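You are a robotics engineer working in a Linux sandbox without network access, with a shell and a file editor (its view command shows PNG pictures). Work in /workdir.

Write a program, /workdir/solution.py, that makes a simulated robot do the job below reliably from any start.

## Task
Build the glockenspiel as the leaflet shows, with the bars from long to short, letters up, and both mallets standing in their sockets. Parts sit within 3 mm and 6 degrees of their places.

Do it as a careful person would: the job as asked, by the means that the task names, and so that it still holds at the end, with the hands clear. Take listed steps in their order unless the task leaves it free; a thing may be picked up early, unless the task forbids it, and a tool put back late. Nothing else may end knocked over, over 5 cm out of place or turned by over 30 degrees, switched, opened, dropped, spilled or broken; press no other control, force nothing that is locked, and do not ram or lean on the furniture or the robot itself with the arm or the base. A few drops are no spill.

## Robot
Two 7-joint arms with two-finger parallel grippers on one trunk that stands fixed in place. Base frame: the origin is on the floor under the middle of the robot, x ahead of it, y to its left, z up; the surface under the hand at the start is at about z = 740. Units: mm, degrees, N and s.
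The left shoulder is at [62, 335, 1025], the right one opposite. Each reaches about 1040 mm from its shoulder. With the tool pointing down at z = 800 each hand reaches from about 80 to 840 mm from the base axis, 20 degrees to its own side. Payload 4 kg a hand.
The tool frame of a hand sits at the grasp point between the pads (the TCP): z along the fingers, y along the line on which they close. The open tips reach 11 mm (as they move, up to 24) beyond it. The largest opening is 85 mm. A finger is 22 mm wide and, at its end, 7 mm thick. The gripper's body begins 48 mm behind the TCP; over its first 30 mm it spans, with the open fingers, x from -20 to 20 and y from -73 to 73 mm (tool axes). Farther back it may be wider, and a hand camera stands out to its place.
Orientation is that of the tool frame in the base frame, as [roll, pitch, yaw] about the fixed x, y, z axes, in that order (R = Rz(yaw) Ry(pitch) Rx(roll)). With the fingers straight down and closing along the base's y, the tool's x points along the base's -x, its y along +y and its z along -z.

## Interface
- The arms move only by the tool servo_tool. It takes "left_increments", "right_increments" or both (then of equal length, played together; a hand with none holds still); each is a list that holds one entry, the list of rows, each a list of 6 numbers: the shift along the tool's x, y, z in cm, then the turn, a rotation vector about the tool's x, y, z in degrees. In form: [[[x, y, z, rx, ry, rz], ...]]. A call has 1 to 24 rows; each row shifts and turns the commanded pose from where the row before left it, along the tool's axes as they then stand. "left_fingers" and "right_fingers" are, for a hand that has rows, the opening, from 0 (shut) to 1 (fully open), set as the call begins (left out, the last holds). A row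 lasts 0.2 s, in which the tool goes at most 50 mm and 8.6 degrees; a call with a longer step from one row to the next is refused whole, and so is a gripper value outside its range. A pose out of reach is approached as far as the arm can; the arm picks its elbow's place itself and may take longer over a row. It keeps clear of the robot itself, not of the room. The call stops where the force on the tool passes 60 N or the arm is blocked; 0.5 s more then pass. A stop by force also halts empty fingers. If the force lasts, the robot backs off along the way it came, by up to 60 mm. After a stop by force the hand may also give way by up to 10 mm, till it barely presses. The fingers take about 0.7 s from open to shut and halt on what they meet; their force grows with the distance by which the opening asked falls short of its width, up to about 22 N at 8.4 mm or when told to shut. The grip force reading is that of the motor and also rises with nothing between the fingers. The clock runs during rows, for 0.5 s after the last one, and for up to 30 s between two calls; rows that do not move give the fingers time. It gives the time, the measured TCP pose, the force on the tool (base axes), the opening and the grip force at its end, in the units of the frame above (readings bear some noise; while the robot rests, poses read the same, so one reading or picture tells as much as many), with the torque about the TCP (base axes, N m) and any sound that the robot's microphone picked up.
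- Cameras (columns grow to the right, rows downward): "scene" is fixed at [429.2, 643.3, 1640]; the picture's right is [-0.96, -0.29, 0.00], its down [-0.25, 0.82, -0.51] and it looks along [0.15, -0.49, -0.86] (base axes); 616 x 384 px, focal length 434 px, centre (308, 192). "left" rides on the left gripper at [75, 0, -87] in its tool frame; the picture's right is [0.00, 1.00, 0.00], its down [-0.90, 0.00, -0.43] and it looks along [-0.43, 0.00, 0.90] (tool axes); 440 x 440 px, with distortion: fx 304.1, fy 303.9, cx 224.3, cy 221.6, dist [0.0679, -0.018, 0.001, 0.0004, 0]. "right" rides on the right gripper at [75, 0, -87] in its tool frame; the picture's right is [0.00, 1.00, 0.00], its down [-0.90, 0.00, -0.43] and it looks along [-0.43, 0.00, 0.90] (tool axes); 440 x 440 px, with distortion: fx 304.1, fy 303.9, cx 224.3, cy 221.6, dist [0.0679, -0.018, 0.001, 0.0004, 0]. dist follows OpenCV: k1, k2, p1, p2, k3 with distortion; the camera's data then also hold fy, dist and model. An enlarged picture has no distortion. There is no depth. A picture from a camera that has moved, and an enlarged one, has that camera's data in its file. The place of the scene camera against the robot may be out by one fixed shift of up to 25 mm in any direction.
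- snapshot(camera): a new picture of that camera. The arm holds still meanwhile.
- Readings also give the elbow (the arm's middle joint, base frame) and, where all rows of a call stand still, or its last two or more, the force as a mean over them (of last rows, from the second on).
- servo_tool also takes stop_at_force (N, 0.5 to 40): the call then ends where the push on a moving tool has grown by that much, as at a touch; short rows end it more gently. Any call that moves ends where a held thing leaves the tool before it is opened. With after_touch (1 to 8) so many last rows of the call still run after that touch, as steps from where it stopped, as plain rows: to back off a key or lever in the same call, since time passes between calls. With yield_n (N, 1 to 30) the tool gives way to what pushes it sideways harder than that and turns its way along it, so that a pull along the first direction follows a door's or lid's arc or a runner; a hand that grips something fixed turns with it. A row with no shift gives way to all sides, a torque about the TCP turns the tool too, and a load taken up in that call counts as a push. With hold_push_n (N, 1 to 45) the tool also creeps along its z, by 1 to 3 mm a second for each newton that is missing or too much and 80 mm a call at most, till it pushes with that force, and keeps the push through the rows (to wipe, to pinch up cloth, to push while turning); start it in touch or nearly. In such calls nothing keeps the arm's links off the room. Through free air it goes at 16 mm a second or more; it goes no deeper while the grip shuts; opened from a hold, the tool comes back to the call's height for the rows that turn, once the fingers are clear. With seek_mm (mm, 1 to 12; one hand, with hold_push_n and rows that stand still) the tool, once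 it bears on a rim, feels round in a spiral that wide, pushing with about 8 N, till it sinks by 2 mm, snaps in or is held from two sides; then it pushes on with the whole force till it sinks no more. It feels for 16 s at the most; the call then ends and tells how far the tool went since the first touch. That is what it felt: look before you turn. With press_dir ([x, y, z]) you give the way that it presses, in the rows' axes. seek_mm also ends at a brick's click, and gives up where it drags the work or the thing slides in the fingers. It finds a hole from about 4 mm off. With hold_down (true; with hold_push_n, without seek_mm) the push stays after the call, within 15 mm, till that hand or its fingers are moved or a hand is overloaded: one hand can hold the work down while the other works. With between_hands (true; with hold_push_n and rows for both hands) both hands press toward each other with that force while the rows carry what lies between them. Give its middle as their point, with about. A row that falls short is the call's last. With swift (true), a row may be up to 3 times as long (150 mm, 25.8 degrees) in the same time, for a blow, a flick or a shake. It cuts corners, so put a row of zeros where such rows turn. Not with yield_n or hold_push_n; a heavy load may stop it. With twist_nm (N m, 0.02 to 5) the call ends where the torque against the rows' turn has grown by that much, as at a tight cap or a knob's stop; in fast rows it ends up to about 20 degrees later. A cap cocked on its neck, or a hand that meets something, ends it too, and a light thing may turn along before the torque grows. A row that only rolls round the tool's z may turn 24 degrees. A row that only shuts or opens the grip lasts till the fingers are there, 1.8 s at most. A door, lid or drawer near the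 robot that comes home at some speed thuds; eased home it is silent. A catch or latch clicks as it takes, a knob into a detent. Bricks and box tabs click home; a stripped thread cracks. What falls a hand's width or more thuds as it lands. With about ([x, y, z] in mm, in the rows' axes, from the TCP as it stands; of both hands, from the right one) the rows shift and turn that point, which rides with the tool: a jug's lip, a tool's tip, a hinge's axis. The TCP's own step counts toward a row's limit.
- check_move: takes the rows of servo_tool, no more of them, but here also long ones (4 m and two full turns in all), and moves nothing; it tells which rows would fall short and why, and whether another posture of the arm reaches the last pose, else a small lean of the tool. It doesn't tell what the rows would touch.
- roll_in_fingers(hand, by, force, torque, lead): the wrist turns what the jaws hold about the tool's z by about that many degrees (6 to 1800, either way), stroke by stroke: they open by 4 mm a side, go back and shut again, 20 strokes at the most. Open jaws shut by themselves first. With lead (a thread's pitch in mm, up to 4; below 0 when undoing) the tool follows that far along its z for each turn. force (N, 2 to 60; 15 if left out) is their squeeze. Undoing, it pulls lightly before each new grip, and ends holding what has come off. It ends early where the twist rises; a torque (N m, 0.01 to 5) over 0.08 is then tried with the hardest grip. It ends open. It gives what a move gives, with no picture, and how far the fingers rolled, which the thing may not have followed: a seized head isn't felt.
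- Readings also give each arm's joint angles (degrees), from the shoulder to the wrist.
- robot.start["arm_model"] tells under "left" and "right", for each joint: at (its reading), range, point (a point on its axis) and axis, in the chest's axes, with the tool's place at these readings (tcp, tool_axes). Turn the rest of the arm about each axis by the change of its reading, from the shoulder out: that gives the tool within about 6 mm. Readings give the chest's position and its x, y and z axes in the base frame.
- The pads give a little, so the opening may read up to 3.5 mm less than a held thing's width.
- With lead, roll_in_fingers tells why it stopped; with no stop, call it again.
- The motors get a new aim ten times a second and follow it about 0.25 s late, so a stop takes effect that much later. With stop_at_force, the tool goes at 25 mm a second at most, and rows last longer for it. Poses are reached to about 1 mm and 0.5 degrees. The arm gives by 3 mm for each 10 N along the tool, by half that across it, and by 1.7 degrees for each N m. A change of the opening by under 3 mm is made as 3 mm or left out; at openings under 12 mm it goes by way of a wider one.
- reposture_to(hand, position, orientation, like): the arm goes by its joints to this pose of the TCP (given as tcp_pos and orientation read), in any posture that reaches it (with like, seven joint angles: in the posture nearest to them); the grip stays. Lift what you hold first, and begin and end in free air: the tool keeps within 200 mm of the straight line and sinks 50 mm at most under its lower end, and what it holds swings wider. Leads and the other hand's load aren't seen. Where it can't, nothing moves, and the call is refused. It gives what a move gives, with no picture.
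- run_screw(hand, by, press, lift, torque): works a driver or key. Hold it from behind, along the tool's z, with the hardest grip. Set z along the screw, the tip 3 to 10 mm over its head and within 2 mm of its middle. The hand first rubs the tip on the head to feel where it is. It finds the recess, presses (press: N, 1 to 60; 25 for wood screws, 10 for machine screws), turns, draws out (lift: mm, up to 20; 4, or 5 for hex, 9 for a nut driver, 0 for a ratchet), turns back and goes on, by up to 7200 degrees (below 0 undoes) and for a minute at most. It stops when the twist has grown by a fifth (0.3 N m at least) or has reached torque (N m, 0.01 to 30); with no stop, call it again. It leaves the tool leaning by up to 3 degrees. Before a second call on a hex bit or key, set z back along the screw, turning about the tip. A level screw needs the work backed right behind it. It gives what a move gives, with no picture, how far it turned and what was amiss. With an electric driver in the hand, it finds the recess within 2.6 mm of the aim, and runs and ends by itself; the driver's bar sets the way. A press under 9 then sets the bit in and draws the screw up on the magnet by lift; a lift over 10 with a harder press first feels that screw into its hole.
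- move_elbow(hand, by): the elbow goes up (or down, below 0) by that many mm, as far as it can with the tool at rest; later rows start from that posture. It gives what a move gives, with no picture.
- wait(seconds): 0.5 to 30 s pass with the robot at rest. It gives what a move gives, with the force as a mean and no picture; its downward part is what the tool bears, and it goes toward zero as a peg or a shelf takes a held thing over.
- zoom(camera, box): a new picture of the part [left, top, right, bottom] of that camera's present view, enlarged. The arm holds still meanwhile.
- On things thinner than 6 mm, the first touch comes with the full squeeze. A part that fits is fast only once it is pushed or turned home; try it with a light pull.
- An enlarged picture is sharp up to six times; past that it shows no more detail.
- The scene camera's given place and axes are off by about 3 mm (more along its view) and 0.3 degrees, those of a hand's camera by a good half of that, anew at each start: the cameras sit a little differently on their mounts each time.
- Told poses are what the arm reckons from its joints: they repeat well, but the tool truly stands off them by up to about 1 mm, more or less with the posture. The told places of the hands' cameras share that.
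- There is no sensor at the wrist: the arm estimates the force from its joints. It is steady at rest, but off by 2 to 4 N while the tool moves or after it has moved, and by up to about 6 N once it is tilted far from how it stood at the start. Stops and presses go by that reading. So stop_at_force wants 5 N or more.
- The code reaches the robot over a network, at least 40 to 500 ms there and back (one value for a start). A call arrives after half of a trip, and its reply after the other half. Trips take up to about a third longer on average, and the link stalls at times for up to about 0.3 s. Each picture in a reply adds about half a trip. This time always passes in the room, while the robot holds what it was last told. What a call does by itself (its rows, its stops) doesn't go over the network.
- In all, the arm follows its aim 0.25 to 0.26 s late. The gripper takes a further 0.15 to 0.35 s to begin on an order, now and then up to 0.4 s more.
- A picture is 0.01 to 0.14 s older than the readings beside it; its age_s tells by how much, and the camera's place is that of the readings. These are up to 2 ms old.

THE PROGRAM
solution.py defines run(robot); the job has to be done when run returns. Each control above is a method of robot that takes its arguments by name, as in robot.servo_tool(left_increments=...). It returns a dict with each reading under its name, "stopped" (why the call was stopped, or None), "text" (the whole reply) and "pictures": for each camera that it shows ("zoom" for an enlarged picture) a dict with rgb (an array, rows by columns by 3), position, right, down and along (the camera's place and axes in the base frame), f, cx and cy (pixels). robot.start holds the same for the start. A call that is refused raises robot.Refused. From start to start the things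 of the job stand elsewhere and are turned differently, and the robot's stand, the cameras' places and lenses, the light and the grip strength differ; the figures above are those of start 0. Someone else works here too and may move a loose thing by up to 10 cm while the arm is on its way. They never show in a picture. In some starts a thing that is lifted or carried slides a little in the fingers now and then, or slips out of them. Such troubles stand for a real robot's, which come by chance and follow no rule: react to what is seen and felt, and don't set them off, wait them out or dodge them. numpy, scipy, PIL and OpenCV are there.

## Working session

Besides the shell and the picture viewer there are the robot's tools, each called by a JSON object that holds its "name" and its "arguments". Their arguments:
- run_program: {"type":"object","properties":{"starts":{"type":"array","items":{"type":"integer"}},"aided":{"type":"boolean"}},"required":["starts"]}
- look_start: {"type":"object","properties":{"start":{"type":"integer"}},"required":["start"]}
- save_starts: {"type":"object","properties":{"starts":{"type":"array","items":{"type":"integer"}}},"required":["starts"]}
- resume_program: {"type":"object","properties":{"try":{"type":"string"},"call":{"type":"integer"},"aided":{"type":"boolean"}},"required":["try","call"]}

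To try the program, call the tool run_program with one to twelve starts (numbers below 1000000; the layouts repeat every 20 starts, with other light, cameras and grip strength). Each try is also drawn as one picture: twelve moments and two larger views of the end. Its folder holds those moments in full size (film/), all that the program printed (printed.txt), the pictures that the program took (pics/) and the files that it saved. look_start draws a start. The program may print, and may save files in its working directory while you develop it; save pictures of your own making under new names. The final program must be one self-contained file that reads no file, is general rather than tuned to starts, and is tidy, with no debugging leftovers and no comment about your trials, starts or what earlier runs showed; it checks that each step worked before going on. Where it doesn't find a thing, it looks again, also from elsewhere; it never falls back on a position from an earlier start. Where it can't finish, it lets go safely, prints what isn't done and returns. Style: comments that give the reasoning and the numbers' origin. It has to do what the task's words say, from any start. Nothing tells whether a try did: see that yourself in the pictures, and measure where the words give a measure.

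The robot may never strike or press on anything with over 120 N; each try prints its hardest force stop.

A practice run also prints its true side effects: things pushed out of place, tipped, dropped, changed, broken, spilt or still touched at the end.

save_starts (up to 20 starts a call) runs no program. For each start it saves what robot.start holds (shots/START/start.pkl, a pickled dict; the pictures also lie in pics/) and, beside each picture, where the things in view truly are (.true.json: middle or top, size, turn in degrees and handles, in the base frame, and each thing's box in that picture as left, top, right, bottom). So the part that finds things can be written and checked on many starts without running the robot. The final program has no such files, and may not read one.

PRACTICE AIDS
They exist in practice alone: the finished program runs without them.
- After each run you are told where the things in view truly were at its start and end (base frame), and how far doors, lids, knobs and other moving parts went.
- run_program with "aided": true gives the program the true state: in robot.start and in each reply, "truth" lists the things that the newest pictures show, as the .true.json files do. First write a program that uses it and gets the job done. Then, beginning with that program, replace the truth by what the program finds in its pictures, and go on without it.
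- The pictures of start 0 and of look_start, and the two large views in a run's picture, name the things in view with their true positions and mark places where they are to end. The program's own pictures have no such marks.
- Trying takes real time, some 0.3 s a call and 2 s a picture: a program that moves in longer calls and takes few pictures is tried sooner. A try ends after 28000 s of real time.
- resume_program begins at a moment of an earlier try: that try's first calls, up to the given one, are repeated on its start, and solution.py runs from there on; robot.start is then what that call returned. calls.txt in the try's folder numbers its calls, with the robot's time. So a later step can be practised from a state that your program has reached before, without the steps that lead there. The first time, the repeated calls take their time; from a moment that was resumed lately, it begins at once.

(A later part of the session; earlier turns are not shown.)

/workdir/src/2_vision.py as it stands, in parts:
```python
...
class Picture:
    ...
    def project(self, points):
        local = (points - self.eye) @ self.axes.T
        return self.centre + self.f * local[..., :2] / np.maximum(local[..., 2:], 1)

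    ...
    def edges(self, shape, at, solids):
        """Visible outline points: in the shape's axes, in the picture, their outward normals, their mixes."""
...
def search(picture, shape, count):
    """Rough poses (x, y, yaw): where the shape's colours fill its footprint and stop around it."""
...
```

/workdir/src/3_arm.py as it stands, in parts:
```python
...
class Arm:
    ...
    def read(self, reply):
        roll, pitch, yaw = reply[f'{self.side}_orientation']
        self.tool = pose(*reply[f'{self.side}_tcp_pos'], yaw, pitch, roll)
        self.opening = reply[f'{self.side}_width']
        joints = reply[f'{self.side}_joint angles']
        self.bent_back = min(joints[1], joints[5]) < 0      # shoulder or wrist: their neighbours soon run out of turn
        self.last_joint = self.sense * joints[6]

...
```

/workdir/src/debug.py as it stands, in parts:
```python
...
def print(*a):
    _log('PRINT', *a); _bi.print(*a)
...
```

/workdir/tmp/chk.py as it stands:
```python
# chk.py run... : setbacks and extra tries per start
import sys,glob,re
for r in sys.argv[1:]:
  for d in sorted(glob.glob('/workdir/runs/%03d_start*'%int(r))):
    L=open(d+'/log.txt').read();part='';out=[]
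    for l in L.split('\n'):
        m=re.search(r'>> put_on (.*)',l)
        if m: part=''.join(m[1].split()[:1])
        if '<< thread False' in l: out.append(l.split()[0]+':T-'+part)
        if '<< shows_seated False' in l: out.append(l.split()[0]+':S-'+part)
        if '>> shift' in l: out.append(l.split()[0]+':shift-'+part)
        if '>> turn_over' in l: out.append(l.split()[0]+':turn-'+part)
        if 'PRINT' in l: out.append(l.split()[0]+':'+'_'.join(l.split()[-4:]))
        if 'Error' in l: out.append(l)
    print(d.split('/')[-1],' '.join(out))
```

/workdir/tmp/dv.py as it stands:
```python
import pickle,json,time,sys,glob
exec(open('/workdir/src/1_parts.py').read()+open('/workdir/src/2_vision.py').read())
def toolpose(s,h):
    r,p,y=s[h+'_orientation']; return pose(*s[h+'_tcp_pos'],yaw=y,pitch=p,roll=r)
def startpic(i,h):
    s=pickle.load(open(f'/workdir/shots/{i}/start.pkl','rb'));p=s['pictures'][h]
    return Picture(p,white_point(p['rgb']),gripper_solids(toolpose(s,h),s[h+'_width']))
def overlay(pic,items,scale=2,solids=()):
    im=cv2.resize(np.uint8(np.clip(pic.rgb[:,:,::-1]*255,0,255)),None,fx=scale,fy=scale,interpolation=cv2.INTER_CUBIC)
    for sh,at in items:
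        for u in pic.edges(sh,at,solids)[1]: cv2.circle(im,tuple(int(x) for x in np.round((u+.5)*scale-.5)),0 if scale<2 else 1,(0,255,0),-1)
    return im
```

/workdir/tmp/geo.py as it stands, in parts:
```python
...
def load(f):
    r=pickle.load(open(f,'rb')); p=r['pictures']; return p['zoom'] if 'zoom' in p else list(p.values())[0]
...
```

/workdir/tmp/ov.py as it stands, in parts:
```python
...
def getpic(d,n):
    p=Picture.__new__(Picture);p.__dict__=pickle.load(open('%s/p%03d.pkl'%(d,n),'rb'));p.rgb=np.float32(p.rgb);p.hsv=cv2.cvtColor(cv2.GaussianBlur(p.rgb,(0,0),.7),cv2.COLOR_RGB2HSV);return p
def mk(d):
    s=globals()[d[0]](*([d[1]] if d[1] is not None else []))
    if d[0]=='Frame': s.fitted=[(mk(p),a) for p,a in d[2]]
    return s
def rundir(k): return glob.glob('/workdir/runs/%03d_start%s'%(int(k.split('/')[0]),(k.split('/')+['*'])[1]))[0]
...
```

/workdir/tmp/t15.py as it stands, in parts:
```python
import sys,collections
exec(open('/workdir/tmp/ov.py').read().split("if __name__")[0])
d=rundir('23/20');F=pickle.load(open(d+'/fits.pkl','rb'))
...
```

```bash
cd /workdir && cat tmp/ev.sh tmp/sm.sh tmp/ov.py tmp/ed.py build.sh; ls runs | tail -20; tmp/sm.sh 24 31 0 130 230 | head -90
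```

```text
#!/bin/bash
# ev.sh run start t0 t1 : events only
d=/workdir/runs/$(printf %03d $1)_start$2; awk -v a=${3:-0} -v b=${4:-99999} '$1+0>=a && $1+0<=b' $d/log.txt | grep -E 'PRINT|DROP|TRUTH|hunt|>> (put_on|shift|turn_over|lay_down|drag)|inspect .*q=|Error|File|  plan' | awk '{k=$2 $3; if ($2=="fit" && k==p) next; p=k; print}' | sed 's/ moved.*//; s/  */ /g' | cut -c1-${5:-190}
#!/bin/bash
# sm.sh run start from to width: compact log of one start
d=/workdir/runs/$(printf %03d $1)_start$2; awk -v a=${3:-0} -v b=${4:-99999} '$1+0>=a && $1+0<=b' $d/log.txt | grep -v -e ' locate ' -e '>> see_load' -e STATE | cut -c1-${5:-200}
# ov.py rundir scale cols n n n : overlay the fits of those looks
exec(open('/workdir/tmp/dv.py').read())
def getpic(d,n):
    p=Picture.__new__(Picture);p.__dict__=pickle.load(open('%s/p%03d.pkl'%(d,n),'rb'));p.rgb=np.float32(p.rgb);p.hsv=cv2.cvtColor(cv2.GaussianBlur(p.rgb,(0,0),.7),cv2.COLOR_RGB2HSV);return p
def mk(d):
    s=globals()[d[0]](*([d[1]] if d[1] is not None else []))
    if d[0]=='Frame': s.fitted=[(mk(p),a) for p,a in d[2]]
    return s
def rundir(k): return glob.glob('/workdir/runs/%03d_start%s'%(int(k.split('/')[0]),(k.split('/')+['*'])[1]))[0]
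if __name__=='__main__' and sys.argv[0].endswith('ov.py'):
    d=rundir(sys.argv[1]);sc=float(sys.argv[2]);cols=int(sys.argv[3]);F=pickle.load(open(d+'/fits.pkl','rb'));ims=[]
    for n in map(int,sys.argv[4:]):
        p=getpic(d,n);im=overlay(p,[],sc);best={}
        for f in F:
            if f[0]==n and f[1]!='exact_seat' and (f[1]!='locate' or f[5]>.5): best[(f[1],f[2][0],f[2][1],tuple(np.round(f[4][:2,3]/30)) if f[1]=='locate' else 0)]=f
        for f in best.values():
            for u in p.edges(mk(f[2]),f[4],f[6])[1]: cv2.circle(im,tuple(int(x) for x in np.round((u+.5)*sc-.5)),0 if sc<1.9 else 1,(0,255,0) if f[1]!='see_load' else (255,0,255),-1)
        cv2.putText(im,str(n),(3,20),0,.7,(0,255,255),2);ims.append(im)
    while len(ims)%cols: ims.append(im*0)
    cv2.imwrite('/workdir/tmp/a.png',np.vstack([np.hstack(ims[k:k+cols]) for k in range(0,len(ims),cols)]))
def sub(path, old, new):
    s=open(path).read(); assert s.count(old)==1, (path, s.count(old), old); open(path,'w').write(s.replace(old,new))
def between(path, a, b, new):
    s=open(path).read(); i=s.index(a); j=s.index(b,i); open(path,'w').write(s[:i]+new+s[j:])
P,V,A,B,D=['/workdir/src/%s.py'%n for n in('1_parts','2_vision','3_arm','4_build','debug')]
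#!/bin/bash
# build.sh [dev [run start call]]
cd /workdir; cat src/[1-9]_*.py > solution.py
[ "$1" = dev ] && cat src/debug.py >> solution.py
[ -n "$2" ] && echo "RESUME = ('/workdir/runs/$(printf %03d $2)_start$3', $4)" >> solution.py
python3 -m py_compile solution.py
021_start7
021_start8
021_start9
022_start8
023_start20
023_start21
023_start22
023_start23
023_start24
023_start25
023_start26
023_start27
024_start28
024_start29
024_start30
024_start31
024_start32
024_start33
024_start34
024_start40
    0 >> park left
    4 servo 1 move l 15 [469.5 460.0 1001.0|-179.9 -0.1 77.3] lag [-0.11 -0.49 -1.00 0.10 0.10 -0.14] w 85.1 F [-0.9, -0.6, 2.2] q [10, 21, 39, 93, -14, 70, -45] ey 308  
    4 >> park right
    8 servo 2 move r 20 [469.8 -460.3 1000.3|-179.8 -0.1 42.8] lag [-0.35 0.08 -0.30 0.20 0.10 0.17] w 85.1 F [0.8, -2.1, 0.1] q [-3, 19, 19, 92, -6, 69, 67] ey -344  
    8 >> find  
    8 >> survey  
   21 servo 3 move l 12 [458.4 56.2 1045.5|180.0 -0.1 -0.1] lag [0.58 0.31 0.12 -0.00 0.10 0.10] w 85.1 F [-0.2, 2.4, 1.7] q [43, 24, 14, 75, -5, 80, -29] ey 214  
   21 look 1 left [458.4 56.2 1045.5|180.0 -0.1 -0.1] 85.1
   21   fit 1 see_frame frame q=1.00 [457.1 58.7 738.9|-0.0 0.0 120.1] moved [0.47 -0.03 -1.12 0.00 0.00 0.09]
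   21 >> survey  
   21 >> park left
   25 servo 5 move l 12 [469.6 461.1 1000.6|179.9 -0.1 46.5] lag [0.52 -1.05 -0.60 -0.10 0.10 -0.14] w 85.1 F [0.6, -1.5, 2.8] q [6, 20, 34, 93, -12, 70, -16] ey 318  
   28 servo 6 move r 14 [456.0 59.3 1045.7|-179.9 0.1 0.0] lag [-0.61 -0.63 -0.08 0.10 -0.10 0.00] w 85.1 F [1.6, -1.1, 0.6] q [50, 35, 13, 58, -7, 87, -39] ey -145  
   28 look 2 right [456.0 59.3 1045.7|-179.9 0.1 0.0] 85.1
   28   fit 2 see_frame frame q=1.00 [453.8 61.5 737.2|-0.0 0.0 120.0] moved [0.14 1.46 -2.77 0.00 0.00 -0.08]
   28 >> put_on pin rail 
   28 >> find  
   28 >> plan pin rail   
   28    plan right [0.0 0.0 26.1|180.0 0.0 0.0]
   28 >> inspect right pin rail  
   59 servo 8 move r 10 [467.2 -274.8 930.3|-179.9 0.1 0.0] lag [-0.57 0.44 -0.25 0.10 -0.10 -0.30] w 27.5 F [0.3, -1.2, 0.6] q [21, 21, 18, 103, -8, 56, 0] ey -279  
   59 look 3 right [467.2 -274.8 930.3|-179.9 0.1 0.0] 27.5
   59   fit 3 inspect pin rail q=0.92 [433.0 -270.0 754.2|0.0 0.0 -0.3] moved [0.30 -0.32 0.17 0.00 0.00 -0.02]
   59   fit 3 inspect pin rail q=0.61 [457.4 -270.2 753.7|0.0 -0.0 -0.3] moved [0.26 -0.35 -0.34 0.00 -0.00 -0.03]
   59   fit 3 inspect pin rail q=0.52 [408.4 -269.9 753.7|0.0 -0.0 -0.3] moved [-0.42 -0.31 -0.35 0.00 -0.00 -0.03]
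   59 >> pick right pin rail  
   59 >> seize right pin rail  
   61 servo 10 move r 3 [432.6 -270.0 812.7|-179.9 0.1 -0.5] lag [-0.36 -0.00 -0.65 0.10 -0.10 0.18] w 27.5 F [1.0, -1.5, 0.1] q [19, 30, 14, 118, -13, 32, 3] ey -263  
   63 servo 11 follow r 6 [432.9 -269.4 790.0|-179.9 0.1 -0.5] lag [-0.06 -0.60 0.05 0.10 -0.10 0.18] w 27.5 F [1.0, -0.8, 1.5] q [18, 33, 12, 119, -14, 29, 4] ey -262  
   65 servo 12 follow r 7 [432.9 -270.3 780.6|-179.9 0.1 -0.5] lag [-0.05 0.30 -0.55 0.10 -0.10 0.18] w 27.5 F [0.8, -1.0, 1.0] q [17, 34, 12, 119, -15, 27, 5] ey -262  
   66 servo 13 grip r 1 [432.9 -270.3 780.7|-179.9 0.1 -0.5] lag [-0.05 0.30 -0.65 0.10 -0.10 0.18] w 14.1 F [0.7, -1.1, 1.1] q [17, 34, 12, 119, -15, 27, 5] ey -262  
   68 servo 14 move r 2 [432.9 -269.4 825.4|-179.9 0.1 -0.5] lag [-0.06 -0.60 -0.35 0.10 -0.10 0.18] w 14.1 F [0.8, -0.9, -0.6] q [19, 28, 14, 117, -12, 35, 2] ey -266  
   68 look 4 right [432.9 -269.4 825.4|-179.9 0.1 -0.5] 14.1
   68   fit 4 see_load pin rail q=0.94 [433.1 -267.1 798.7|0.1 -0.4 -0.7] moved [0.10 -0.10 0.00 0.01 -0.36 -0.19]
   68    held [0.2 -2.3 26.7|-180.0 0.5 0.2] mount [-0.00 -0.00 -2.60]
   68 >> insert right pin rail  
   72 servo 16 move r 17 [430.3 106.6 906.8|179.9 0.3 117.1] lag [0.81 -0.46 0.39 -0.10 0.16 -0.14] w 14.1 F [1.1, -1.7, 0.4] q [42, 43, -15, 70, 11, 68, 59] ey -141  
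   72 look 5 right [430.3 106.6 906.8|179.9 0.3 117.1] 14.1
   72   fit 5 see_load pin rail q=0.93 [430.1 108.1 880.1|-0.1 -0.2 116.9] moved [0.21 0.16 0.04 -0.00 -0.01 -0.04]
   72    held [1.6 0.4 26.7|-180.0 0.5 0.2] mount [-0.00 2.29 -2.60]
   72   fit 5 see_frame frame q=0.87 [457.6 57.2 740.5|-0.0 0.0 120.0] moved [-1.02 1.49 0.54 -0.00 -0.00 -1.03]
   72 >> thread right  
   74 servo 18 move r 4 [431.8 41.6 827.0|180.0 2.0 117.0] lag [0.01 -0.70 -0.02 -0.00 -0.22 -0.03] w 14.1 F [0.9, -2.2, 1.1] q [38, 43, -12, 86, 13, 52, 61] ey -153  
   75 servo 19 follow r 1 [432.3 42.3 824.3|179.9 2.0 117.0] lag [0.40 0.06 -0.33 -0.10 -0.22 -0.03] w 14.1 F [1.5, -2.0, 1.7] q [38, 43, -12, 86, 13, 52, 61] ey -151  
   76 servo 20 follow r 1 [432.3 42.3 821.9|179.9 2.0 117.0] lag [0.55 0.07 0.06 -0.10 -0.22 -0.03] w 14.1 F [1.4, -1.2, 1.6] q [38, 44, -12, 86, 13, 51, 61] ey -151  
   76 servo 21 follow r 1 [432.2 41.8 819.6|179.9 2.0 117.0] lag [0.31 -0.23 0.37 -0.10 -0.22 -0.03] w 14.1 F [1.1, -0.7, 1.3] q [38, 44, -12, 86, 13, 51, 61] ey -151  
   81 servo 22 follow r 18 [432.7 41.7 813.2|179.9 2.0 117.0] lag [-0.03 0.17 -0.22 -0.10 -0.22 -0.03] w 14.1 F [1.6, -1.5, 0.6] q [38, 44, -12, 86, 13, 50, 60] ey -149  
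   81 >> swing_on right 
   86 servo 23 follow r 24 [432.4 41.4 808.4|-179.9 0.7 116.8] lag [0.55 -0.23 1.05 0.11 -0.33 0.17] w 14.1 F [0.3, -2.0, 1.3] q [37, 45, -12, 87, 12, 49, 61] ey -153  
   86 look 6 right [432.4 41.4 808.4|-179.9 0.7 116.8] 14.1
   86   fit 6 see_load pin rail q=0.95 [432.3 43.0 781.9|0.1 1.0 116.7] moved [-0.39 -0.26 0.17 0.00 0.82 0.14]
   86    held [1.8 0.7 26.5|-180.0 -0.3 0.1] mount [-0.00 2.29 -2.60]
   92 servo 25 follow r 24 [431.6 41.2 807.4|179.9 -0.3 116.7] lag [1.30 -0.77 1.87 -0.09 -0.15 0.12] w 14.1 F [0.2, -2.5, 1.1] q [36, 44, -13, 87, 12, 48, 62] ey -157  
   92 look 7 right [431.6 41.2 807.4|179.9 -0.3 116.7] 14.1
   92   fit 7 see_load pin rail q=0.94 [431.8 43.1 781.2|-0.1 1.9 116.7] moved [-0.95 0.29 0.25 0.01 1.90 0.08]
   92    held [1.5 1.0 26.2|-180.0 -2.2 0.0] mount [-0.00 2.29 -2.60]
   98 servo 27 follow r 24 [431.8 41.3 805.4|-179.9 -2.1 116.7] lag [1.68 -0.23 3.62 0.12 -0.25 0.04] w 14.1 F [-0.6, -1.4, 0.6] q [34, 45, -14, 88, 11, 47, 63] ey -164  
   98 look 8 right [431.8 41.3 805.4|-179.9 -2.1 116.7] 14.1
   98   fit 8 see_load pin rail q=0.95 [431.4 43.6 778.4|0.1 1.7 116.6] moved [-0.79 0.34 0.16 0.00 1.55 -0.15]
   98    held [1.2 0.7 27.1|-180.0 -3.8 0.2] mount [-0.00 2.29 -2.60]
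   98 << swing_on False
   98 look 9 right [431.8 41.3 805.4|-179.9 -2.1 116.7] 14.1
   98   fit 9 see_load pin rail q=0.93 [431.4 43.6 778.4|0.1 1.8 116.5] moved [-0.03 -0.01 -0.00 0.00 0.08 -0.01]
   98    held [1.2 0.7 27.1|-180.0 -3.9 0.2] mount [-0.00 2.29 -2.60]
  100 servo 30 move r 1 [432.8 41.3 812.3|-179.9 -3.6 116.7] lag [1.30 0.31 4.26 0.11 -0.27 0.20] w 14.1 F [0.3, -1.9, -2.7] q [33, 44, -16, 88, 10, 47, 64] ey -174  
  100 servo 31 move r 1 [432.6 39.8 817.1|-179.9 -3.5 116.7] lag [0.37 -0.55 -0.61 0.11 -0.37 0.20] w 14.1 F [0.1, -1.3, -2.6] q [32, 44, -16, 88, 10, 48, 65] ey -176  
  100 << thread False
  102 servo 32 move r 2 [432.8 40.0 862.3|-179.8 -3.5 116.7] lag [0.40 -0.17 -0.68 0.19 -0.30 0.16] w 14.1 F [1.6, -1.1, -3.4] q [32, 40, -17, 85, 9, 54, 65] ey -190  
  102 << insert False
  102 >> insert right pin rail  
  103 servo 33 move r 5 [435.9 99.5 908.3|179.7 -3.6 117.2] lag [0.51 -0.39 -0.30 -0.26 -0.27 -0.30] w 14.1 F [0.4, -2.0, -2.7] q [37, 42, -17, 72, 9, 65, 62] ey -163  
  103 look 10 right [435.9 99.5 908.3|179.7 -3.6 117.2] 14.1
  103   fit 10 see_load pin rail q=0.87 [435.0 102.4 881.8|-0.3 0.1 117.0] moved [0.10 0.30 0.45 0.01 -0.13 0.00]
  103    held [1.3 0.4 26.6|-180.0 -3.7 0.2] mount [-0.00 2.29 -2.60]
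  103   fit 10 see_frame frame q=0.02 [464.8 57.4 740.3|-0.0 0.0 120.7] moved [-0.00 0.39 0.31 0.00 -0.00 0.22]
  103 >> find  
  103 >> survey    
  107 servo 35 move r 14 [457.4 57.3 1045.9|179.8 0.0 30.3] lag [0.33 -0.14 -0.28 -0.20 0.00 -0.30] w 14.1 F [-1.0, -1.5, -3.0] q [46, 34, 4, 57, -2, 87, -12] ey -158  
  107 look 11 right [457.4 57.3 1045.9|179.8 0.0 30.3] 14.1
  107 >> survey    
  113 servo 37 move r 14 [457.4 57.4 1046.3|-179.9 -0.3 -59.9] lag [0.25 0.09 -0.68 0.10 0.30 -0.10] w 14.1 F [0.4, -2.0, -3.2] q [55, 35, 23, 58, -13, 88, -95] ey -129  
  113 look 12 right [457.4 57.4 1046.3|-179.9 -0.3 -59.9] 14.1
  113 >> survey    
  117 servo 39 move r 10 [479.5 -0.7 1046.6|180.0 0.0 -0.3] lag [-0.02 0.70 -0.98 0.00 0.00 0.30] w 14.1 F [0.2, -1.1, -1.6] q [44, 31, 11, 63, -6, 85, -33] ey -180  
  117 look 13 right [479.5 -0.7 1046.6|180.0 0.0 -0.3] 14.1
  117 >> survey    
  121 servo 41 move r 7 [329.5 -0.1 1046.9|-179.9 0.0 0.2] lag [-0.02 0.10 -1.28 0.10 -0.00 -0.20] w 14.1 F [1.1, -0.5, -2.5] q [57, 16, 8, 87, -2, 76, -47] ey -233  
  121 look 14 right [329.5 -0.1 1046.9|-179.9 0.0 0.2] 14.1
  121 >> survey    
  126 servo 43 move r 10 [565.6 -0.6 1036.1|-179.7 -15.0 0.0] lag [0.07 0.60 -0.33 0.30 0.00 -0.00] w 14.1 F [1.6, -1.0, -3.3] q [45, 32, 14, 66, 0, 69, -34] ey -173  
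```

```bash
cd /workdir && python3 tmp/ov.py 24/31 1.5 3 5 6 7 8 10 11
```

```text
(no output)
```

View /workdir/tmp/a.png

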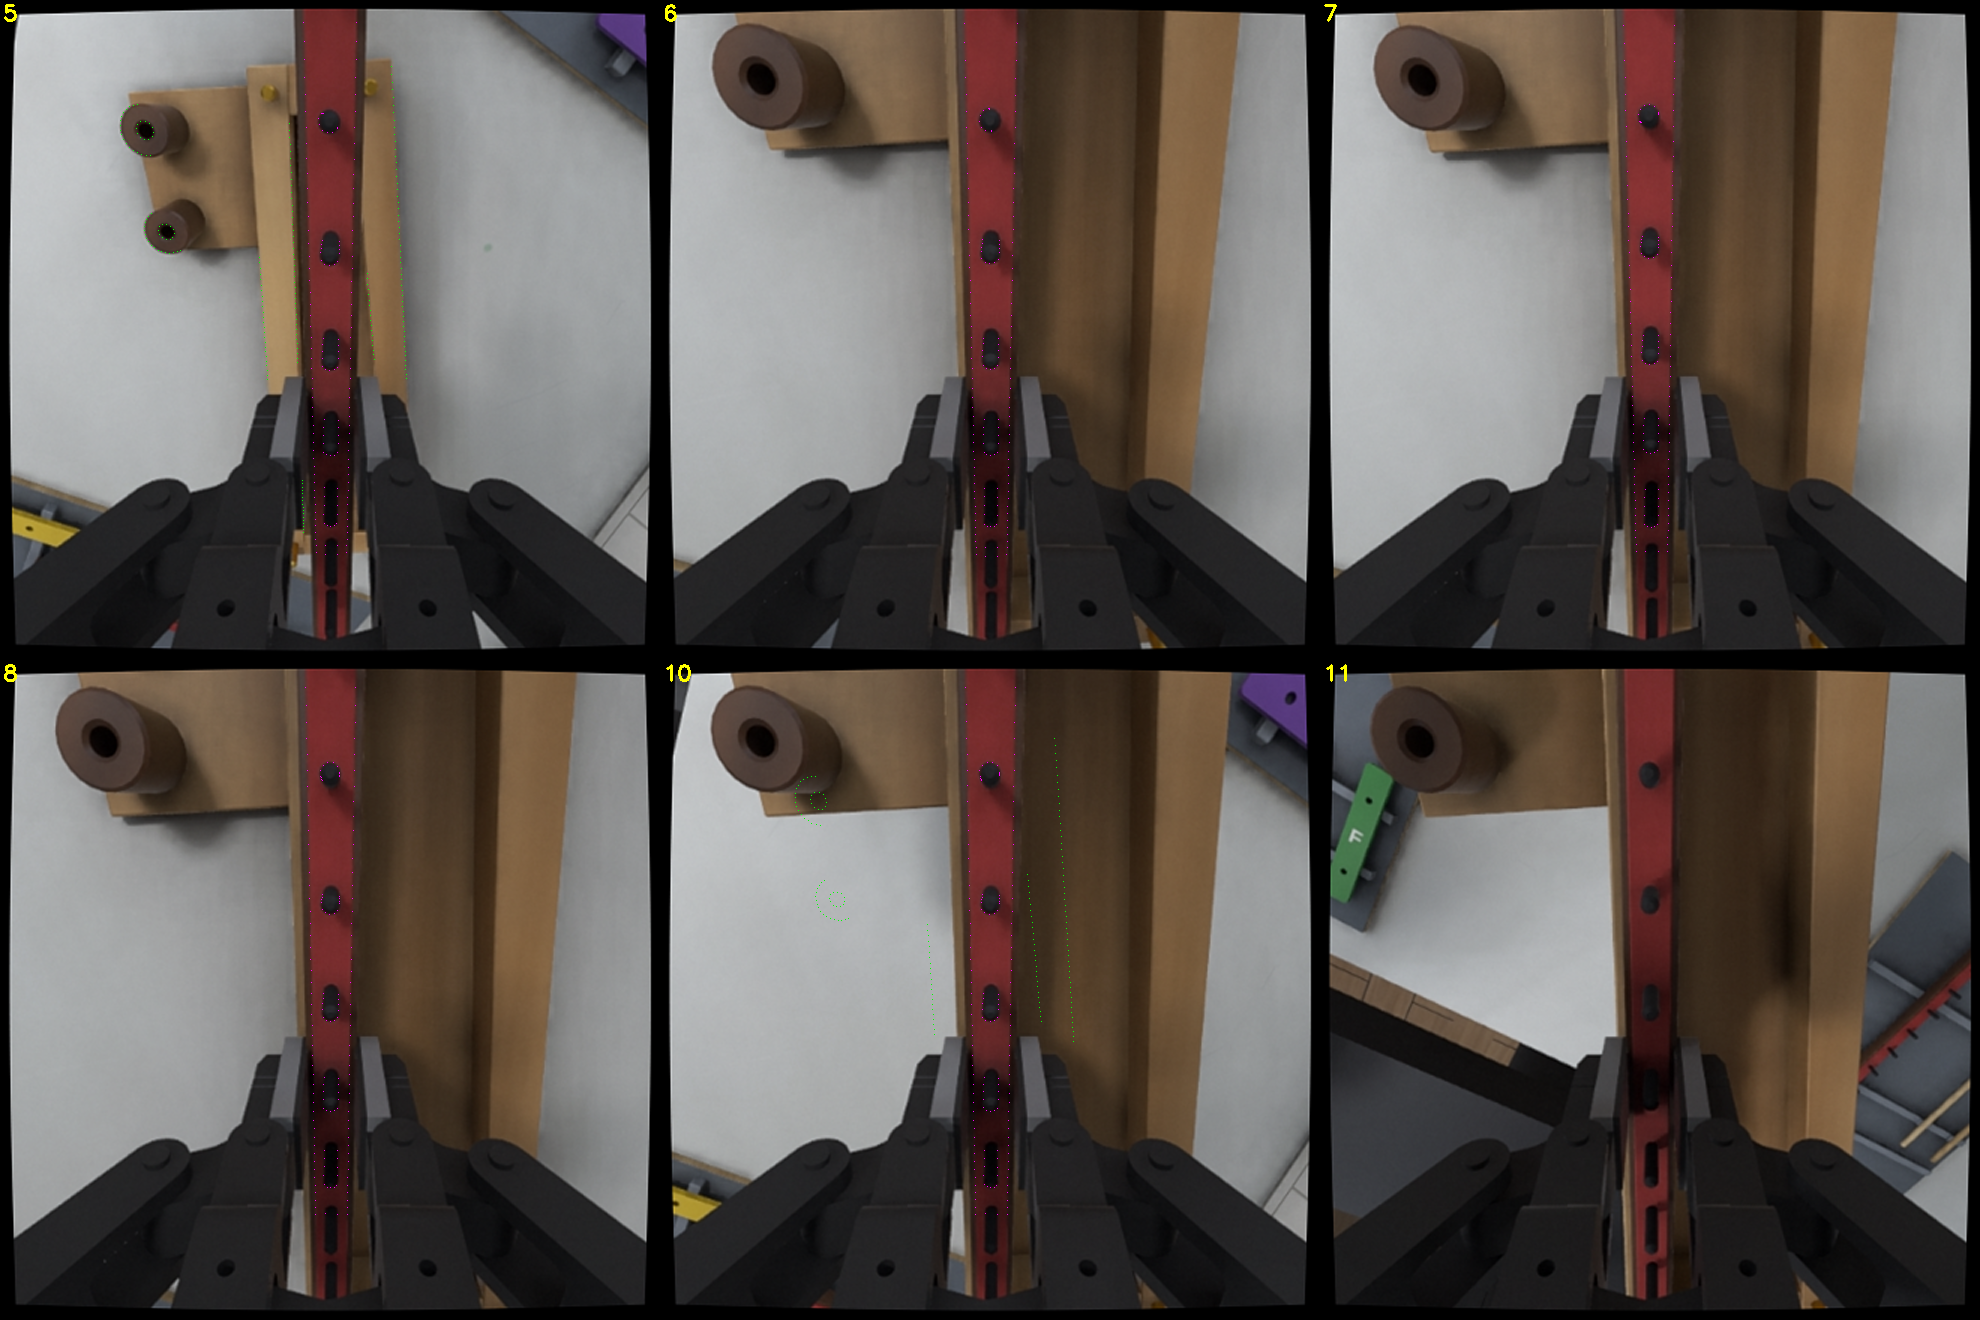

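```bash
cd /workdir && cat > tmp/sw.py <<'E'
import glob,re,sys
for d in sorted(sum([glob.glob('/workdir/runs/%03d_start*'%int(r)) for r in sys.argv[1:]],[])):
    try: L=open(d+'/log.txt').read().split('\n')
    except: continue
    for i,l in enumerate(L):
        if '>> swing_on' in l:
            fz=[x for x in L[:i] if 'see_frame' in x][-1]; fz=float(re.search(r'\[\S+ \S+ (\S+)\|',fz).group(1))
            h0=[x for x in L[:i] if '  held' in x][-1]; h0=re.search(r'\|\S+ (\S+)',h0).group(1)
            out=[]
            for x in L[i+1:]:
                if ' servo ' in x:
                    lag=re.search(r'lag \[(.*?)\]',x).group(1).split(); F=re.search(r'F \[(.*?)\]',x).group(1).split(', ')
                    out.append('%s lz%s F%s%s'%(x.split()[3][:2],lag[2],F[2],'*' if 'push' in x or 'force' in x else ''))
                if 'see_load' in x and ' fit ' in x:
                    m=re.search(r'\[\S+ \S+ (\S+)\|\S+ (\S+)',x); out.append('(z%.1f p%s)'%(float(m.group(1))-fz-30.5,m.group(2)))
                if '<< thread' in x or 'PRINT' in x: out.append(x.split()[-1]); break
            print(d[-11:].split('/')[-1].replace('start',''),h0,' '.join(out))
E
python3 tmp/sw.py 21 23 24 | cut -c1-200
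```

```text
021_13 1.2 fo lz1.68 F1.4 (z9.9 p0.3) fo lz-2.74 F3.1* (z-0.4 p-0.7) True
021_7 -0.4 fo lz-1.77 F-1.4 (z13.5 p0.1) fo lz-3.00 F4.2 (z-0.4 p0.5) True
021_7 -0.6 fo lz-0.36 F-0.2 (z12.2 p0.2) fo lz-3.13 F1.8* (z-0.3 p0.5) True
021_8 -0.3 fo lz1.10 F-0.1 (z10.5 p0.2) fo lz-2.96 F1.6* (z-0.3 p0.4) True
021_8 -0.2 fo lz0.91 F-0.9 (z11.3 p-0.1) fo lz-3.30 F6.1 (z-0.5 p0.6) True
021_9 1.1 fo lz0.55 F1.0 (z11.6 p0.0) fo lz-2.82 F1.8* (z-0.5 p-0.6) True
023_20 -0.5 fo lz1.33 F0.2 (z10.5 p0.1) fo lz-3.16 F1.7* (z-0.1 p0.6) True
023_20 -0.4 fo lz0.58 F-0.9 (z11.2 p-0.0) fo lz-3.07 F1.7* (z-0.3 p0.3) True
023_21 0.5 fo lz1.43 F-0.3 (z10.7 p-0.1) fo lz-2.98 F5.7 (z-0.9 p-0.5) True
023_21 0.7 fo lz1.78 F1.5 (z10.0 p-0.1) fo lz-3.33 F9.6 (z-0.5 p-0.6) True
023_22 0.6 fo lz1.61 F0.5 (z10.2 p0.1) fo lz-2.90 F7.2 (z-0.5 p-0.5) True
023_22 0.4 fo lz1.47 F1.2 (z10.1 p-0.4) fo lz-2.51 F7.3 (z-1.0 p-0.3) True
023_23 0.0 fo lz0.35 F0.4 (z11.6 p-0.1) (z11.6 p-0.1) fo lz-2.98 F6.3 (z-0.6 p-0.1) True
023_23 0.4 fo lz1.67 F2.3 (z10.2 p-0.0) fo lz-2.90 F7.7 (z-0.8 p-0.4) True
023_24 0.3 fo lz1.66 F1.2 (z10.5 p0.3) fo lz-2.76 F6.8 (z-0.9 p-0.6) True
023_24 -0.7 fo lz2.01 F2.6 (z9.3 p-0.3) fo lz-2.60 F7.0 (z-1.1 p0.3) True
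023_25 -0.7 fo lz1.03 F0.2 (z10.6 p-0.1) fo lz-2.62 F-0.2* (z-0.7 p0.3) True
023_25 -0.3 fo lz1.08 F1.4 (z10.9 p-0.3) fo lz-2.48 F7.7 (z-1.1 p0.3) True
023_26 -0.8 fo lz1.68 F0.2 (z10.0 p-0.1) fo lz-2.37 F8.6 (z-1.2 p0.6) True
023_26 -0.5 fo lz0.56 F1.6 (z10.5 p0.1) fo lz-2.37 F6.7 (z-0.6 p0.6) True
023_27 0.1 fo lz1.00 F-0.7 (z10.9 p-0.5) fo lz-3.20 F2.0* (z-0.5 p0.2) True
023_27 -0.3 fo lz1.63 F-1.2 (z10.2 p0.2) fo lz-3.00 F1.7* (z-0.6 p0.2) True
024_28 -0.6 fo lz1.83 F1.4 (z10.2 p0.1) fo lz-3.16 F8.2 (z-0.4 p0.3) True
024_28 -0.3 fo lz1.86 F0.3 (z9.6 p0.2) fo lz-2.46 F6.1 (z-1.2 p0.3) True
024_29 0.7 fo lz0.50 F2.0 (z10.9 p-1.0) fo lz1.91 F0.9 (z9.8 p-0.3) fo lz-2.84 F1.3* (z-0.6 p-0.1) True
024_29 0.9 fo lz1.45 F0.4 (z10.3 p0.4) fo lz-3.88 F3.2* (z0.1 p-0.4) True
024_30 0.4 fo lz1.16 F2.0 (z11.0 p0.0) fo lz-3.56 F3.4* (z-0.3 p-0.3) True
024_30 0.3 fo lz1.01 F-0.7 (z10.6 p0.1) fo lz-3.13 F2.1* (z-0.3 p-0.1) True
024_31 0.5 fo lz1.05 F1.3 (z10.9 p1.0) fo lz1.87 F1.1 (z10.2 p1.9) fo lz3.62 F0.6 (z7.4 p1.7) (z7.4 p1.8) mo lz4.26 F-2.7 mo lz-0.61 F-2.6 False
024_32 0.5 fo lz1.14 F-0.8 (z10.7 p0.0) fo lz-2.53 F0.8* (z-0.7 p-0.5) True
024_32 0.4 fo lz1.35 F-1.7 (z10.0 p0.3) fo lz-2.64 F0.7* (z-0.7 p-0.5) True
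024_33 0.3 fo lz1.33 F-0.4 (z10.5 p0.3) fo lz-3.12 F-0.1* (z-0.6 p-0.4) True
024_33 0.3 fo lz1.62 F-0.3 (z10.1 p0.2) fo lz-3.20 F1.9* (z0.0 p-0.3) True
024_34 -9.7 fo lz-0.76 F-2.1 (z12.8 p-0.2) fo lz-2.90 F2.7 (z-1.0 p-0.1) True
024_34 -9.7 fo lz-2.41 F0.6 (z14.0 p0.4) fo lz-2.63 F-0.4 (z-0.6 p-0.2) True
024_40 -0.2 fo lz-4.60 F7.8 (z16.7 p0.3) fo lz-20.18 F0.5* (z16.8 p0.2) mo lz0.34 F-0.7 False
024_40 -0.5 fo lz0.53 F-1.9 (z11.0 p-0.2) fo lz-2.79 F5.4 (z-0.4 p0.2) True
024_40 -0.1 fo lz1.58 F-0.1 (z10.5 p0.4) fo lz-3.75 F6.7 (z-0.2 p0.1) True
```

```bash
cd /workdir && tmp/ev.sh 24 30 0 99999 150 | grep -n -E 'PRINT|put_on|drag' | awk '{$1=$1};1' | cut -d: -f2- | head -70; python3 tmp/chk.py 24 | cut -c1-220
```

```text
 30 >> put_on pin rail
 95 >> put_on pin rail
 239 >> put_on 130 mm red bar
 274 >> put_on 125 mm orange bar
 315 >> put_on 120 mm yellow bar
 351 >> put_on 115 mm green bar
 394 >> put_on 110 mm teal bar
 432 >> put_on 105 mm blue bar
 451 PRINT the 105 mm blue bar is not to be made out in the fingers
 452 PRINT the 105 mm blue bar slipped out of the fingers
 494 >> put_on 100 mm purple bar
 528 >> put_on 95 mm red bar
 575 >> put_on 90 mm orange bar
 592 PRINT the 90 mm orange bar slipped out of the fingers
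 625 PRINT the fingers missed the 90 mm orange bar
 697 >> put_on 85 mm yellow bar
 728 >> put_on 80 mm green bar
 746 PRINT the 80 mm green bar slipped out of the fingers
 770 PRINT the fingers missed the 80 mm green bar
 799 PRINT the 80 mm green bar slipped out of the fingers
 824 PRINT the fingers missed the 80 mm green bar
 850 PRINT the fingers missed the 80 mm green bar
 862 >> drag 80 mm green bar
 904 PRINT the fingers missed the 80 mm green bar
 929 PRINT the fingers missed the 80 mm green bar
 941 >> drag 80 mm green bar
 978 PRINT the fingers missed the 80 mm green bar
 1009 PRINT the fingers missed the 80 mm green bar
 1020 >> drag 80 mm green bar
 1059 PRINT the fingers missed the 80 mm green bar
 1085 PRINT the fingers missed the 80 mm green bar
 1097 >> drag 80 mm green bar
 1134 PRINT the fingers missed the 80 mm green bar
 1164 PRINT the fingers missed the 80 mm green bar
 1175 >> drag 80 mm green bar
 1191 PRINT Not put on: 80 mm green bar, mallet, mallet
024_start28 682:T-mallet 702:The_glockenspiel_is_built.
024_start29 684:T-mallet 703:The_glockenspiel_is_built.
024_start30 451:out_in_the_fingers 452:out_of_the_fingers 592:out_of_the_fingers 612:shift-90 625:90_mm_orange_bar 637:shift-90 746:out_of_the_fingers 770:80_mm_green_bar 782:shift-80 799:out_of_the_fingers 824:80_mm_gre
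024_start31 100:T-pin 142:out_of_the_fingers 186:shift-pin 278:as_it_is_held 346:out_of_the_fingers 383:shift-pin 529:does_not_go_on 635:does_not_go_on 741:does_not_go_on 842:does_not_go_on 946:does_not_go_on 1049:does_n
024_start32 618:The_glockenspiel_is_built.
024_start33 672:The_glockenspiel_is_built.
024_start34 98:S-pin 100:shift-pin 648:T-mallet 657:T-mallet 665:T-mallet 675:T-mallet 698:The_glockenspiel_is_built.
024_start40 94:T-pin 722:The_glockenspiel_is_built.
```

```bash
cd /workdir && tmp/sm.sh 24 30 744 862 175 | grep -v -e '>> ' -e ' move ' | sed 's/ moved.*//; s/ q \[.*\] ey -\?[0-9]*//' | head -70
```

```text
  746 PRINT the 80 mm green bar slipped out of the fingers
  747 servo 379 grip l 1 [543.4 168.2 854.7|-179.8 0.1 -50.1] lag [-0.09 -0.20 0.10 -0.00 -0.00 -0.10] w 10.0 F [-0.9, -0.7, 1.9]  
  750 look 93 left [518.8 -59.6 1045.4|-180.0 0.1 0.0] 85.2
  755 look 94 left [542.9 167.8 1046.0|-179.8 0.0 30.1] 85.2
  757 look 95 left [592.9 80.8 1045.3|-179.7 0.0 30.1] 85.2
  757   hunt [94, 95] 80 mm green bar 1.00 [528.7 185.1 754.3|0.0 0.0 146.1] 0.40 [543.4 -106.3 780.9|0.0 0.0 7.6] 1.00 [528.5 185.2 753.7|0.0 0.0 146.0]
  757    plan left [0.0 0.0 23.1|180.0 0.0 0.0]
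  764 look 96 left [529.1 185.2 841.2|179.8 0.1 -34.2] 34.0
  764   fit 96 inspect 80 mm green bar q=0.98 [528.2 183.7 755.1|-1.3 7.0 -34.3]
  767 servo 389 follow l 6 [531.6 181.6 787.2|-179.9 7.0 -34.5] lag [0.05 -0.19 0.71 0.13 0.02 0.22] w 34.0 F [0.4, 0.0, 0.9]  
  769 servo 390 follow l 7 [531.0 181.5 778.2|-179.9 7.0 -34.5] lag [0.72 0.23 -0.30 0.13 0.02 0.22] w 34.0 F [0.0, 0.0, 1.6]  
  770 servo 391 grip l 1 [531.3 180.7 780.4|180.0 7.0 -34.1] lag [1.14 0.73 -2.57 -0.02 0.02 -0.18] w 0.0 F [-1.7, -1.1, 6.0]  
  770 PRINT the fingers missed the 80 mm green bar
  772 servo 392 grip l 1 [531.4 180.8 780.6|-179.9 7.0 -34.0] lag [1.14 0.59 -2.77 0.07 0.02 -0.27] w 10.0 F [-0.7, 0.7, 2.0]  
  775 look 97 left [520.7 -58.8 1045.4|-179.9 0.0 0.1] 85.2
  780 look 98 left [531.4 180.8 1045.7|179.8 0.1 60.2] 85.2
  782 look 99 left [617.7 129.7 1045.5|179.8 0.0 60.1] 85.2
  782   hunt [98, 99] 80 mm green bar 1.00 [532.4 191.5 752.4|0.0 0.0 140.9] 0.32 [511.6 -109.4 781.0|0.0 0.0 5.9] 1.00 [532.5 191.5 752.8|0.0 0.0 140.9] 1.00 [532.5 191.5 752
  782    plan left [-25.0 0.0 23.1|180.0 0.0 0.0]
  790 look 100 left [512.9 206.4 839.9|-179.9 0.0 -39.5] 33.7
  790   fit 100 inspect 80 mm green bar q=0.93 [532.6 189.4 754.5|-1.7 4.5 -40.3]
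  794 servo 402 follow l 6 [515.4 204.0 788.7|-179.8 4.4 -40.4] lag [-0.19 0.04 0.67 0.21 0.08 0.08] w 33.7 F [0.4, 0.7, 1.2]  
  796 servo 403 follow l 7 [515.0 205.0 779.5|-179.8 4.4 -40.4] lag [-0.42 -0.47 -0.08 0.21 0.08 0.08] w 33.7 F [0.6, -0.9, 1.2]  
  798 servo 404 grip l 1 [514.9 204.7 780.0|-179.8 4.4 -40.6] lag [-0.34 -0.17 -0.59 0.22 0.08 0.28] w 20.1 F [-0.9, -0.8, 5.8]  
  799 PRINT the 80 mm green bar slipped out of the fingers
  800 servo 406 grip l 1 [515.3 205.3 811.7|-179.8 4.3 -40.4] lag [0.20 0.09 -0.12 0.21 0.18 0.08] w 10.0 F [0.3, -0.7, -0.3]  
  803 look 101 left [519.3 -59.3 1045.3|-179.8 -0.3 0.0] 84.8
  808 look 102 left [513.9 205.0 1045.9|179.9 0.0 60.2] 84.8
  810 look 103 left [601.0 155.1 1046.1|180.0 -0.1 60.0] 84.8
  810   hunt [102, 103] 80 mm green bar 1.00 [535.1 196.4 751.1|0.0 0.0 132.5] 0.99 [535.2 196.5 751.1|0.0 0.0 132.5] 0.99 [535.2 196.5 751.2|0.0 0.0 132.4]
  810    plan left [0.0 0.0 23.1|180.0 0.0 0.0]
  818 look 104 left [535.1 196.4 839.3|-179.9 0.2 -47.8] 34.0
  818   fit 104 inspect 80 mm green bar q=0.86 [535.8 194.0 753.6|-2.5 4.5 -48.4]
  821 servo 416 follow l 6 [538.3 191.9 786.7|-179.6 4.3 -48.4] lag [0.64 -0.47 -0.23 0.40 0.22 -0.01] w 34.0 F [-0.5, -0.8, 1.0]  
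  823 servo 417 follow l 7 [537.3 192.0 776.9|-179.7 4.3 -48.4] lag [0.68 0.21 -0.40 0.30 0.22 -0.01] w 34.0 F [-0.5, 0.0, 1.3]  
  824 servo 418 grip l 1 [537.8 190.7 780.1|180.0 4.4 -48.6] lag [1.73 0.70 -3.69 0.01 0.12 0.19] w 0.0 F [-1.8, -3.2, 5.3]  
  824 PRINT the fingers missed the 80 mm green bar
  826 servo 419 grip l 1 [537.7 190.9 780.1|-179.9 4.6 -48.5] lag [-0.22 -0.06 0.02 0.11 -0.08 0.09] w 10.0 F [-0.5, 0.6, 1.1]  
  829 look 105 left [520.3 -57.2 1042.4|179.7 -0.2 0.0] 85.2
  834 look 106 left [537.1 191.5 1043.4|179.8 -0.2 29.8] 85.2
  836 look 107 left [587.3 105.1 1044.7|179.9 0.0 29.9] 85.2
  836   hunt [106, 107] 80 mm green bar 0.99 [541.3 198.5 752.6|0.0 0.0 124.3] 0.99 [541.4 198.5 753.0|0.0 0.0 124.5]
  836    plan left [0.0 0.0 23.1|180.0 0.0 0.0]
  844 look 108 left [540.9 199.9 839.3|-180.0 0.3 -55.8] 33.7
  844   fit 108 inspect 80 mm green bar q=0.86 [540.6 196.6 753.4|-2.7 2.8 -56.3]
  847 servo 429 follow l 6 [541.5 196.1 785.3|180.0 2.9 -56.2] lag [-0.70 -0.44 1.18 -0.00 -0.05 -0.06] w 33.7 F [-2.0, 0.0, 1.0]  
  849 servo 430 follow l 7 [541.2 196.4 776.8|179.9 2.8 -56.2] lag [-0.69 -0.36 -0.31 -0.10 0.05 -0.06] w 33.7 F [-0.4, -0.3, 2.3]  
  850 servo 431 grip l 1 [541.8 195.0 779.1|180.0 2.7 -56.2] lag [0.69 -0.08 -2.68 -0.00 0.15 -0.06] w 0.0 F [1.0, 0.9, 7.2]  
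  850 PRINT the fingers missed the 80 mm green bar
  852 servo 432 grip l 1 [541.5 195.0 779.0|179.9 2.9 -56.2] lag [0.53 0.17 -2.57 -0.10 -0.05 -0.06] w 10.0 F [-0.6, 2.0, 0.6]  
  855 look 109 left [520.3 -57.7 1045.1|179.7 0.0 0.0] 85.2
  860 look 110 left [541.0 195.3 1044.7|180.0 0.0 30.1] 85.2
  862 look 111 left [591.2 109.0 1045.7|180.0 -0.1 30.1] 85.2
  862   hunt [110, 111] 80 mm green bar 0.99 [547.1 202.8 750.6|0.0 0.0 116.6] 0.99 [547.1 202.8 750.8|0.0 0.0 116.6]
  862    plan left [0.0 0.0 28.1|180.0 0.0 0.0]
```

```bash
cd /workdir && ls runs/024_start30/p1*.pkl | tail -3; grep -E 'inspect 80|look 1[1-9][0-9]' runs/024_start30/log.txt | grep inspect | sed 's/ moved.*//' | cut -c1-110; python3 - <<'E'
exec(open('/workdir/tmp/ov.py').read().split("if __name__")[0])
d=rundir('24/30');F=pickle.load(open(d+'/fits.pkl','rb'));ims=[]
fs=[f for f in F if f[1]=='inspect' and f[2][1]==10]
for f in [fs[k] for k in (1,2,3,4,6,8,11,-1)]:
    p=getpic(d,f[0]);c=p.project(f[4][:3,3]);im=overlay(p,[],2)
    for u in p.edges(mk(f[2]),f[4],f[6])[1]: cv2.circle(im,tuple(int(x) for x in np.round((u+.5)*2-.5)),0,(255,0,255),-1)
    im=im[0:560,260:640].copy();cv2.putText(im,str(f[0]),(3,20),0,.7,(0,255,255),2);ims.append(im)
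cv2.imwrite('/workdir/tmp/a.png',np.vstack([np.hstack(ims[:4]),np.hstack(ims[4:])]))
E
```

```text
runs/024_start30/p162.pkl
runs/024_start30/p163.pkl
runs/024_start30/p164.pkl
  736   fit 91 inspect 80 mm green bar q=0.89 [546.3 211.8 753.9|0.0 -0.0 1.7]
  764   fit 96 inspect 80 mm green bar q=0.98 [528.2 183.7 755.1|-1.3 7.0 -34.3]
  790   fit 100 inspect 80 mm green bar q=0.93 [532.6 189.4 754.5|-1.7 4.5 -40.3]
  818   fit 104 inspect 80 mm green bar q=0.86 [535.8 194.0 753.6|-2.5 4.5 -48.4]
  844   fit 108 inspect 80 mm green bar q=0.86 [540.6 196.6 753.4|-2.7 2.8 -56.3]
  870   fit 112 inspect 80 mm green bar q=0.84 [546.6 200.4 752.2|-2.1 2.8 -64.0]
  897   fit 117 inspect 80 mm green bar q=0.95 [548.8 201.5 746.7|-0.3 -0.8 -71.2]
  922   fit 121 inspect 80 mm green bar q=0.89 [548.9 203.5 746.3|0.1 1.2 -71.3]
  948   fit 125 inspect 80 mm green bar q=0.91 [548.7 201.7 746.1|-0.1 -0.7 -71.2]
  971   fit 128 inspect 80 mm green bar q=0.89 [554.6 205.5 746.4|-0.1 0.7 -73.8]
 1002   fit 134 inspect 80 mm green bar q=0.95 [554.3 203.6 746.1|-0.7 -0.7 -73.8]
 1027   fit 138 inspect 80 mm green bar q=0.86 [554.5 203.6 746.1|0.1 -0.7 -73.7]
 1052   fit 143 inspect 80 mm green bar q=0.82 [545.7 200.4 746.1|-1.1 -0.7 -75.1]
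 1078   fit 147 inspect 80 mm green bar q=0.89 [545.7 202.5 746.5|0.2 1.3 -75.1]
 1105   fit 151 inspect 80 mm green bar q=0.91 [545.7 200.3 746.1|0.0 -1.1 -75.0]
 1127   fit 154 inspect 80 mm green bar q=0.89 [555.7 204.8 745.9|-0.0 0.8 -78.2]
 1157   fit 160 inspect 80 mm green bar q=0.91 [554.9 202.7 746.0|0.4 -1.1 -78.9]
 1182   fit 164 inspect 80 mm green bar q=0.91 [554.9 202.6 745.9|-0.0 -0.9 -78.9]
```

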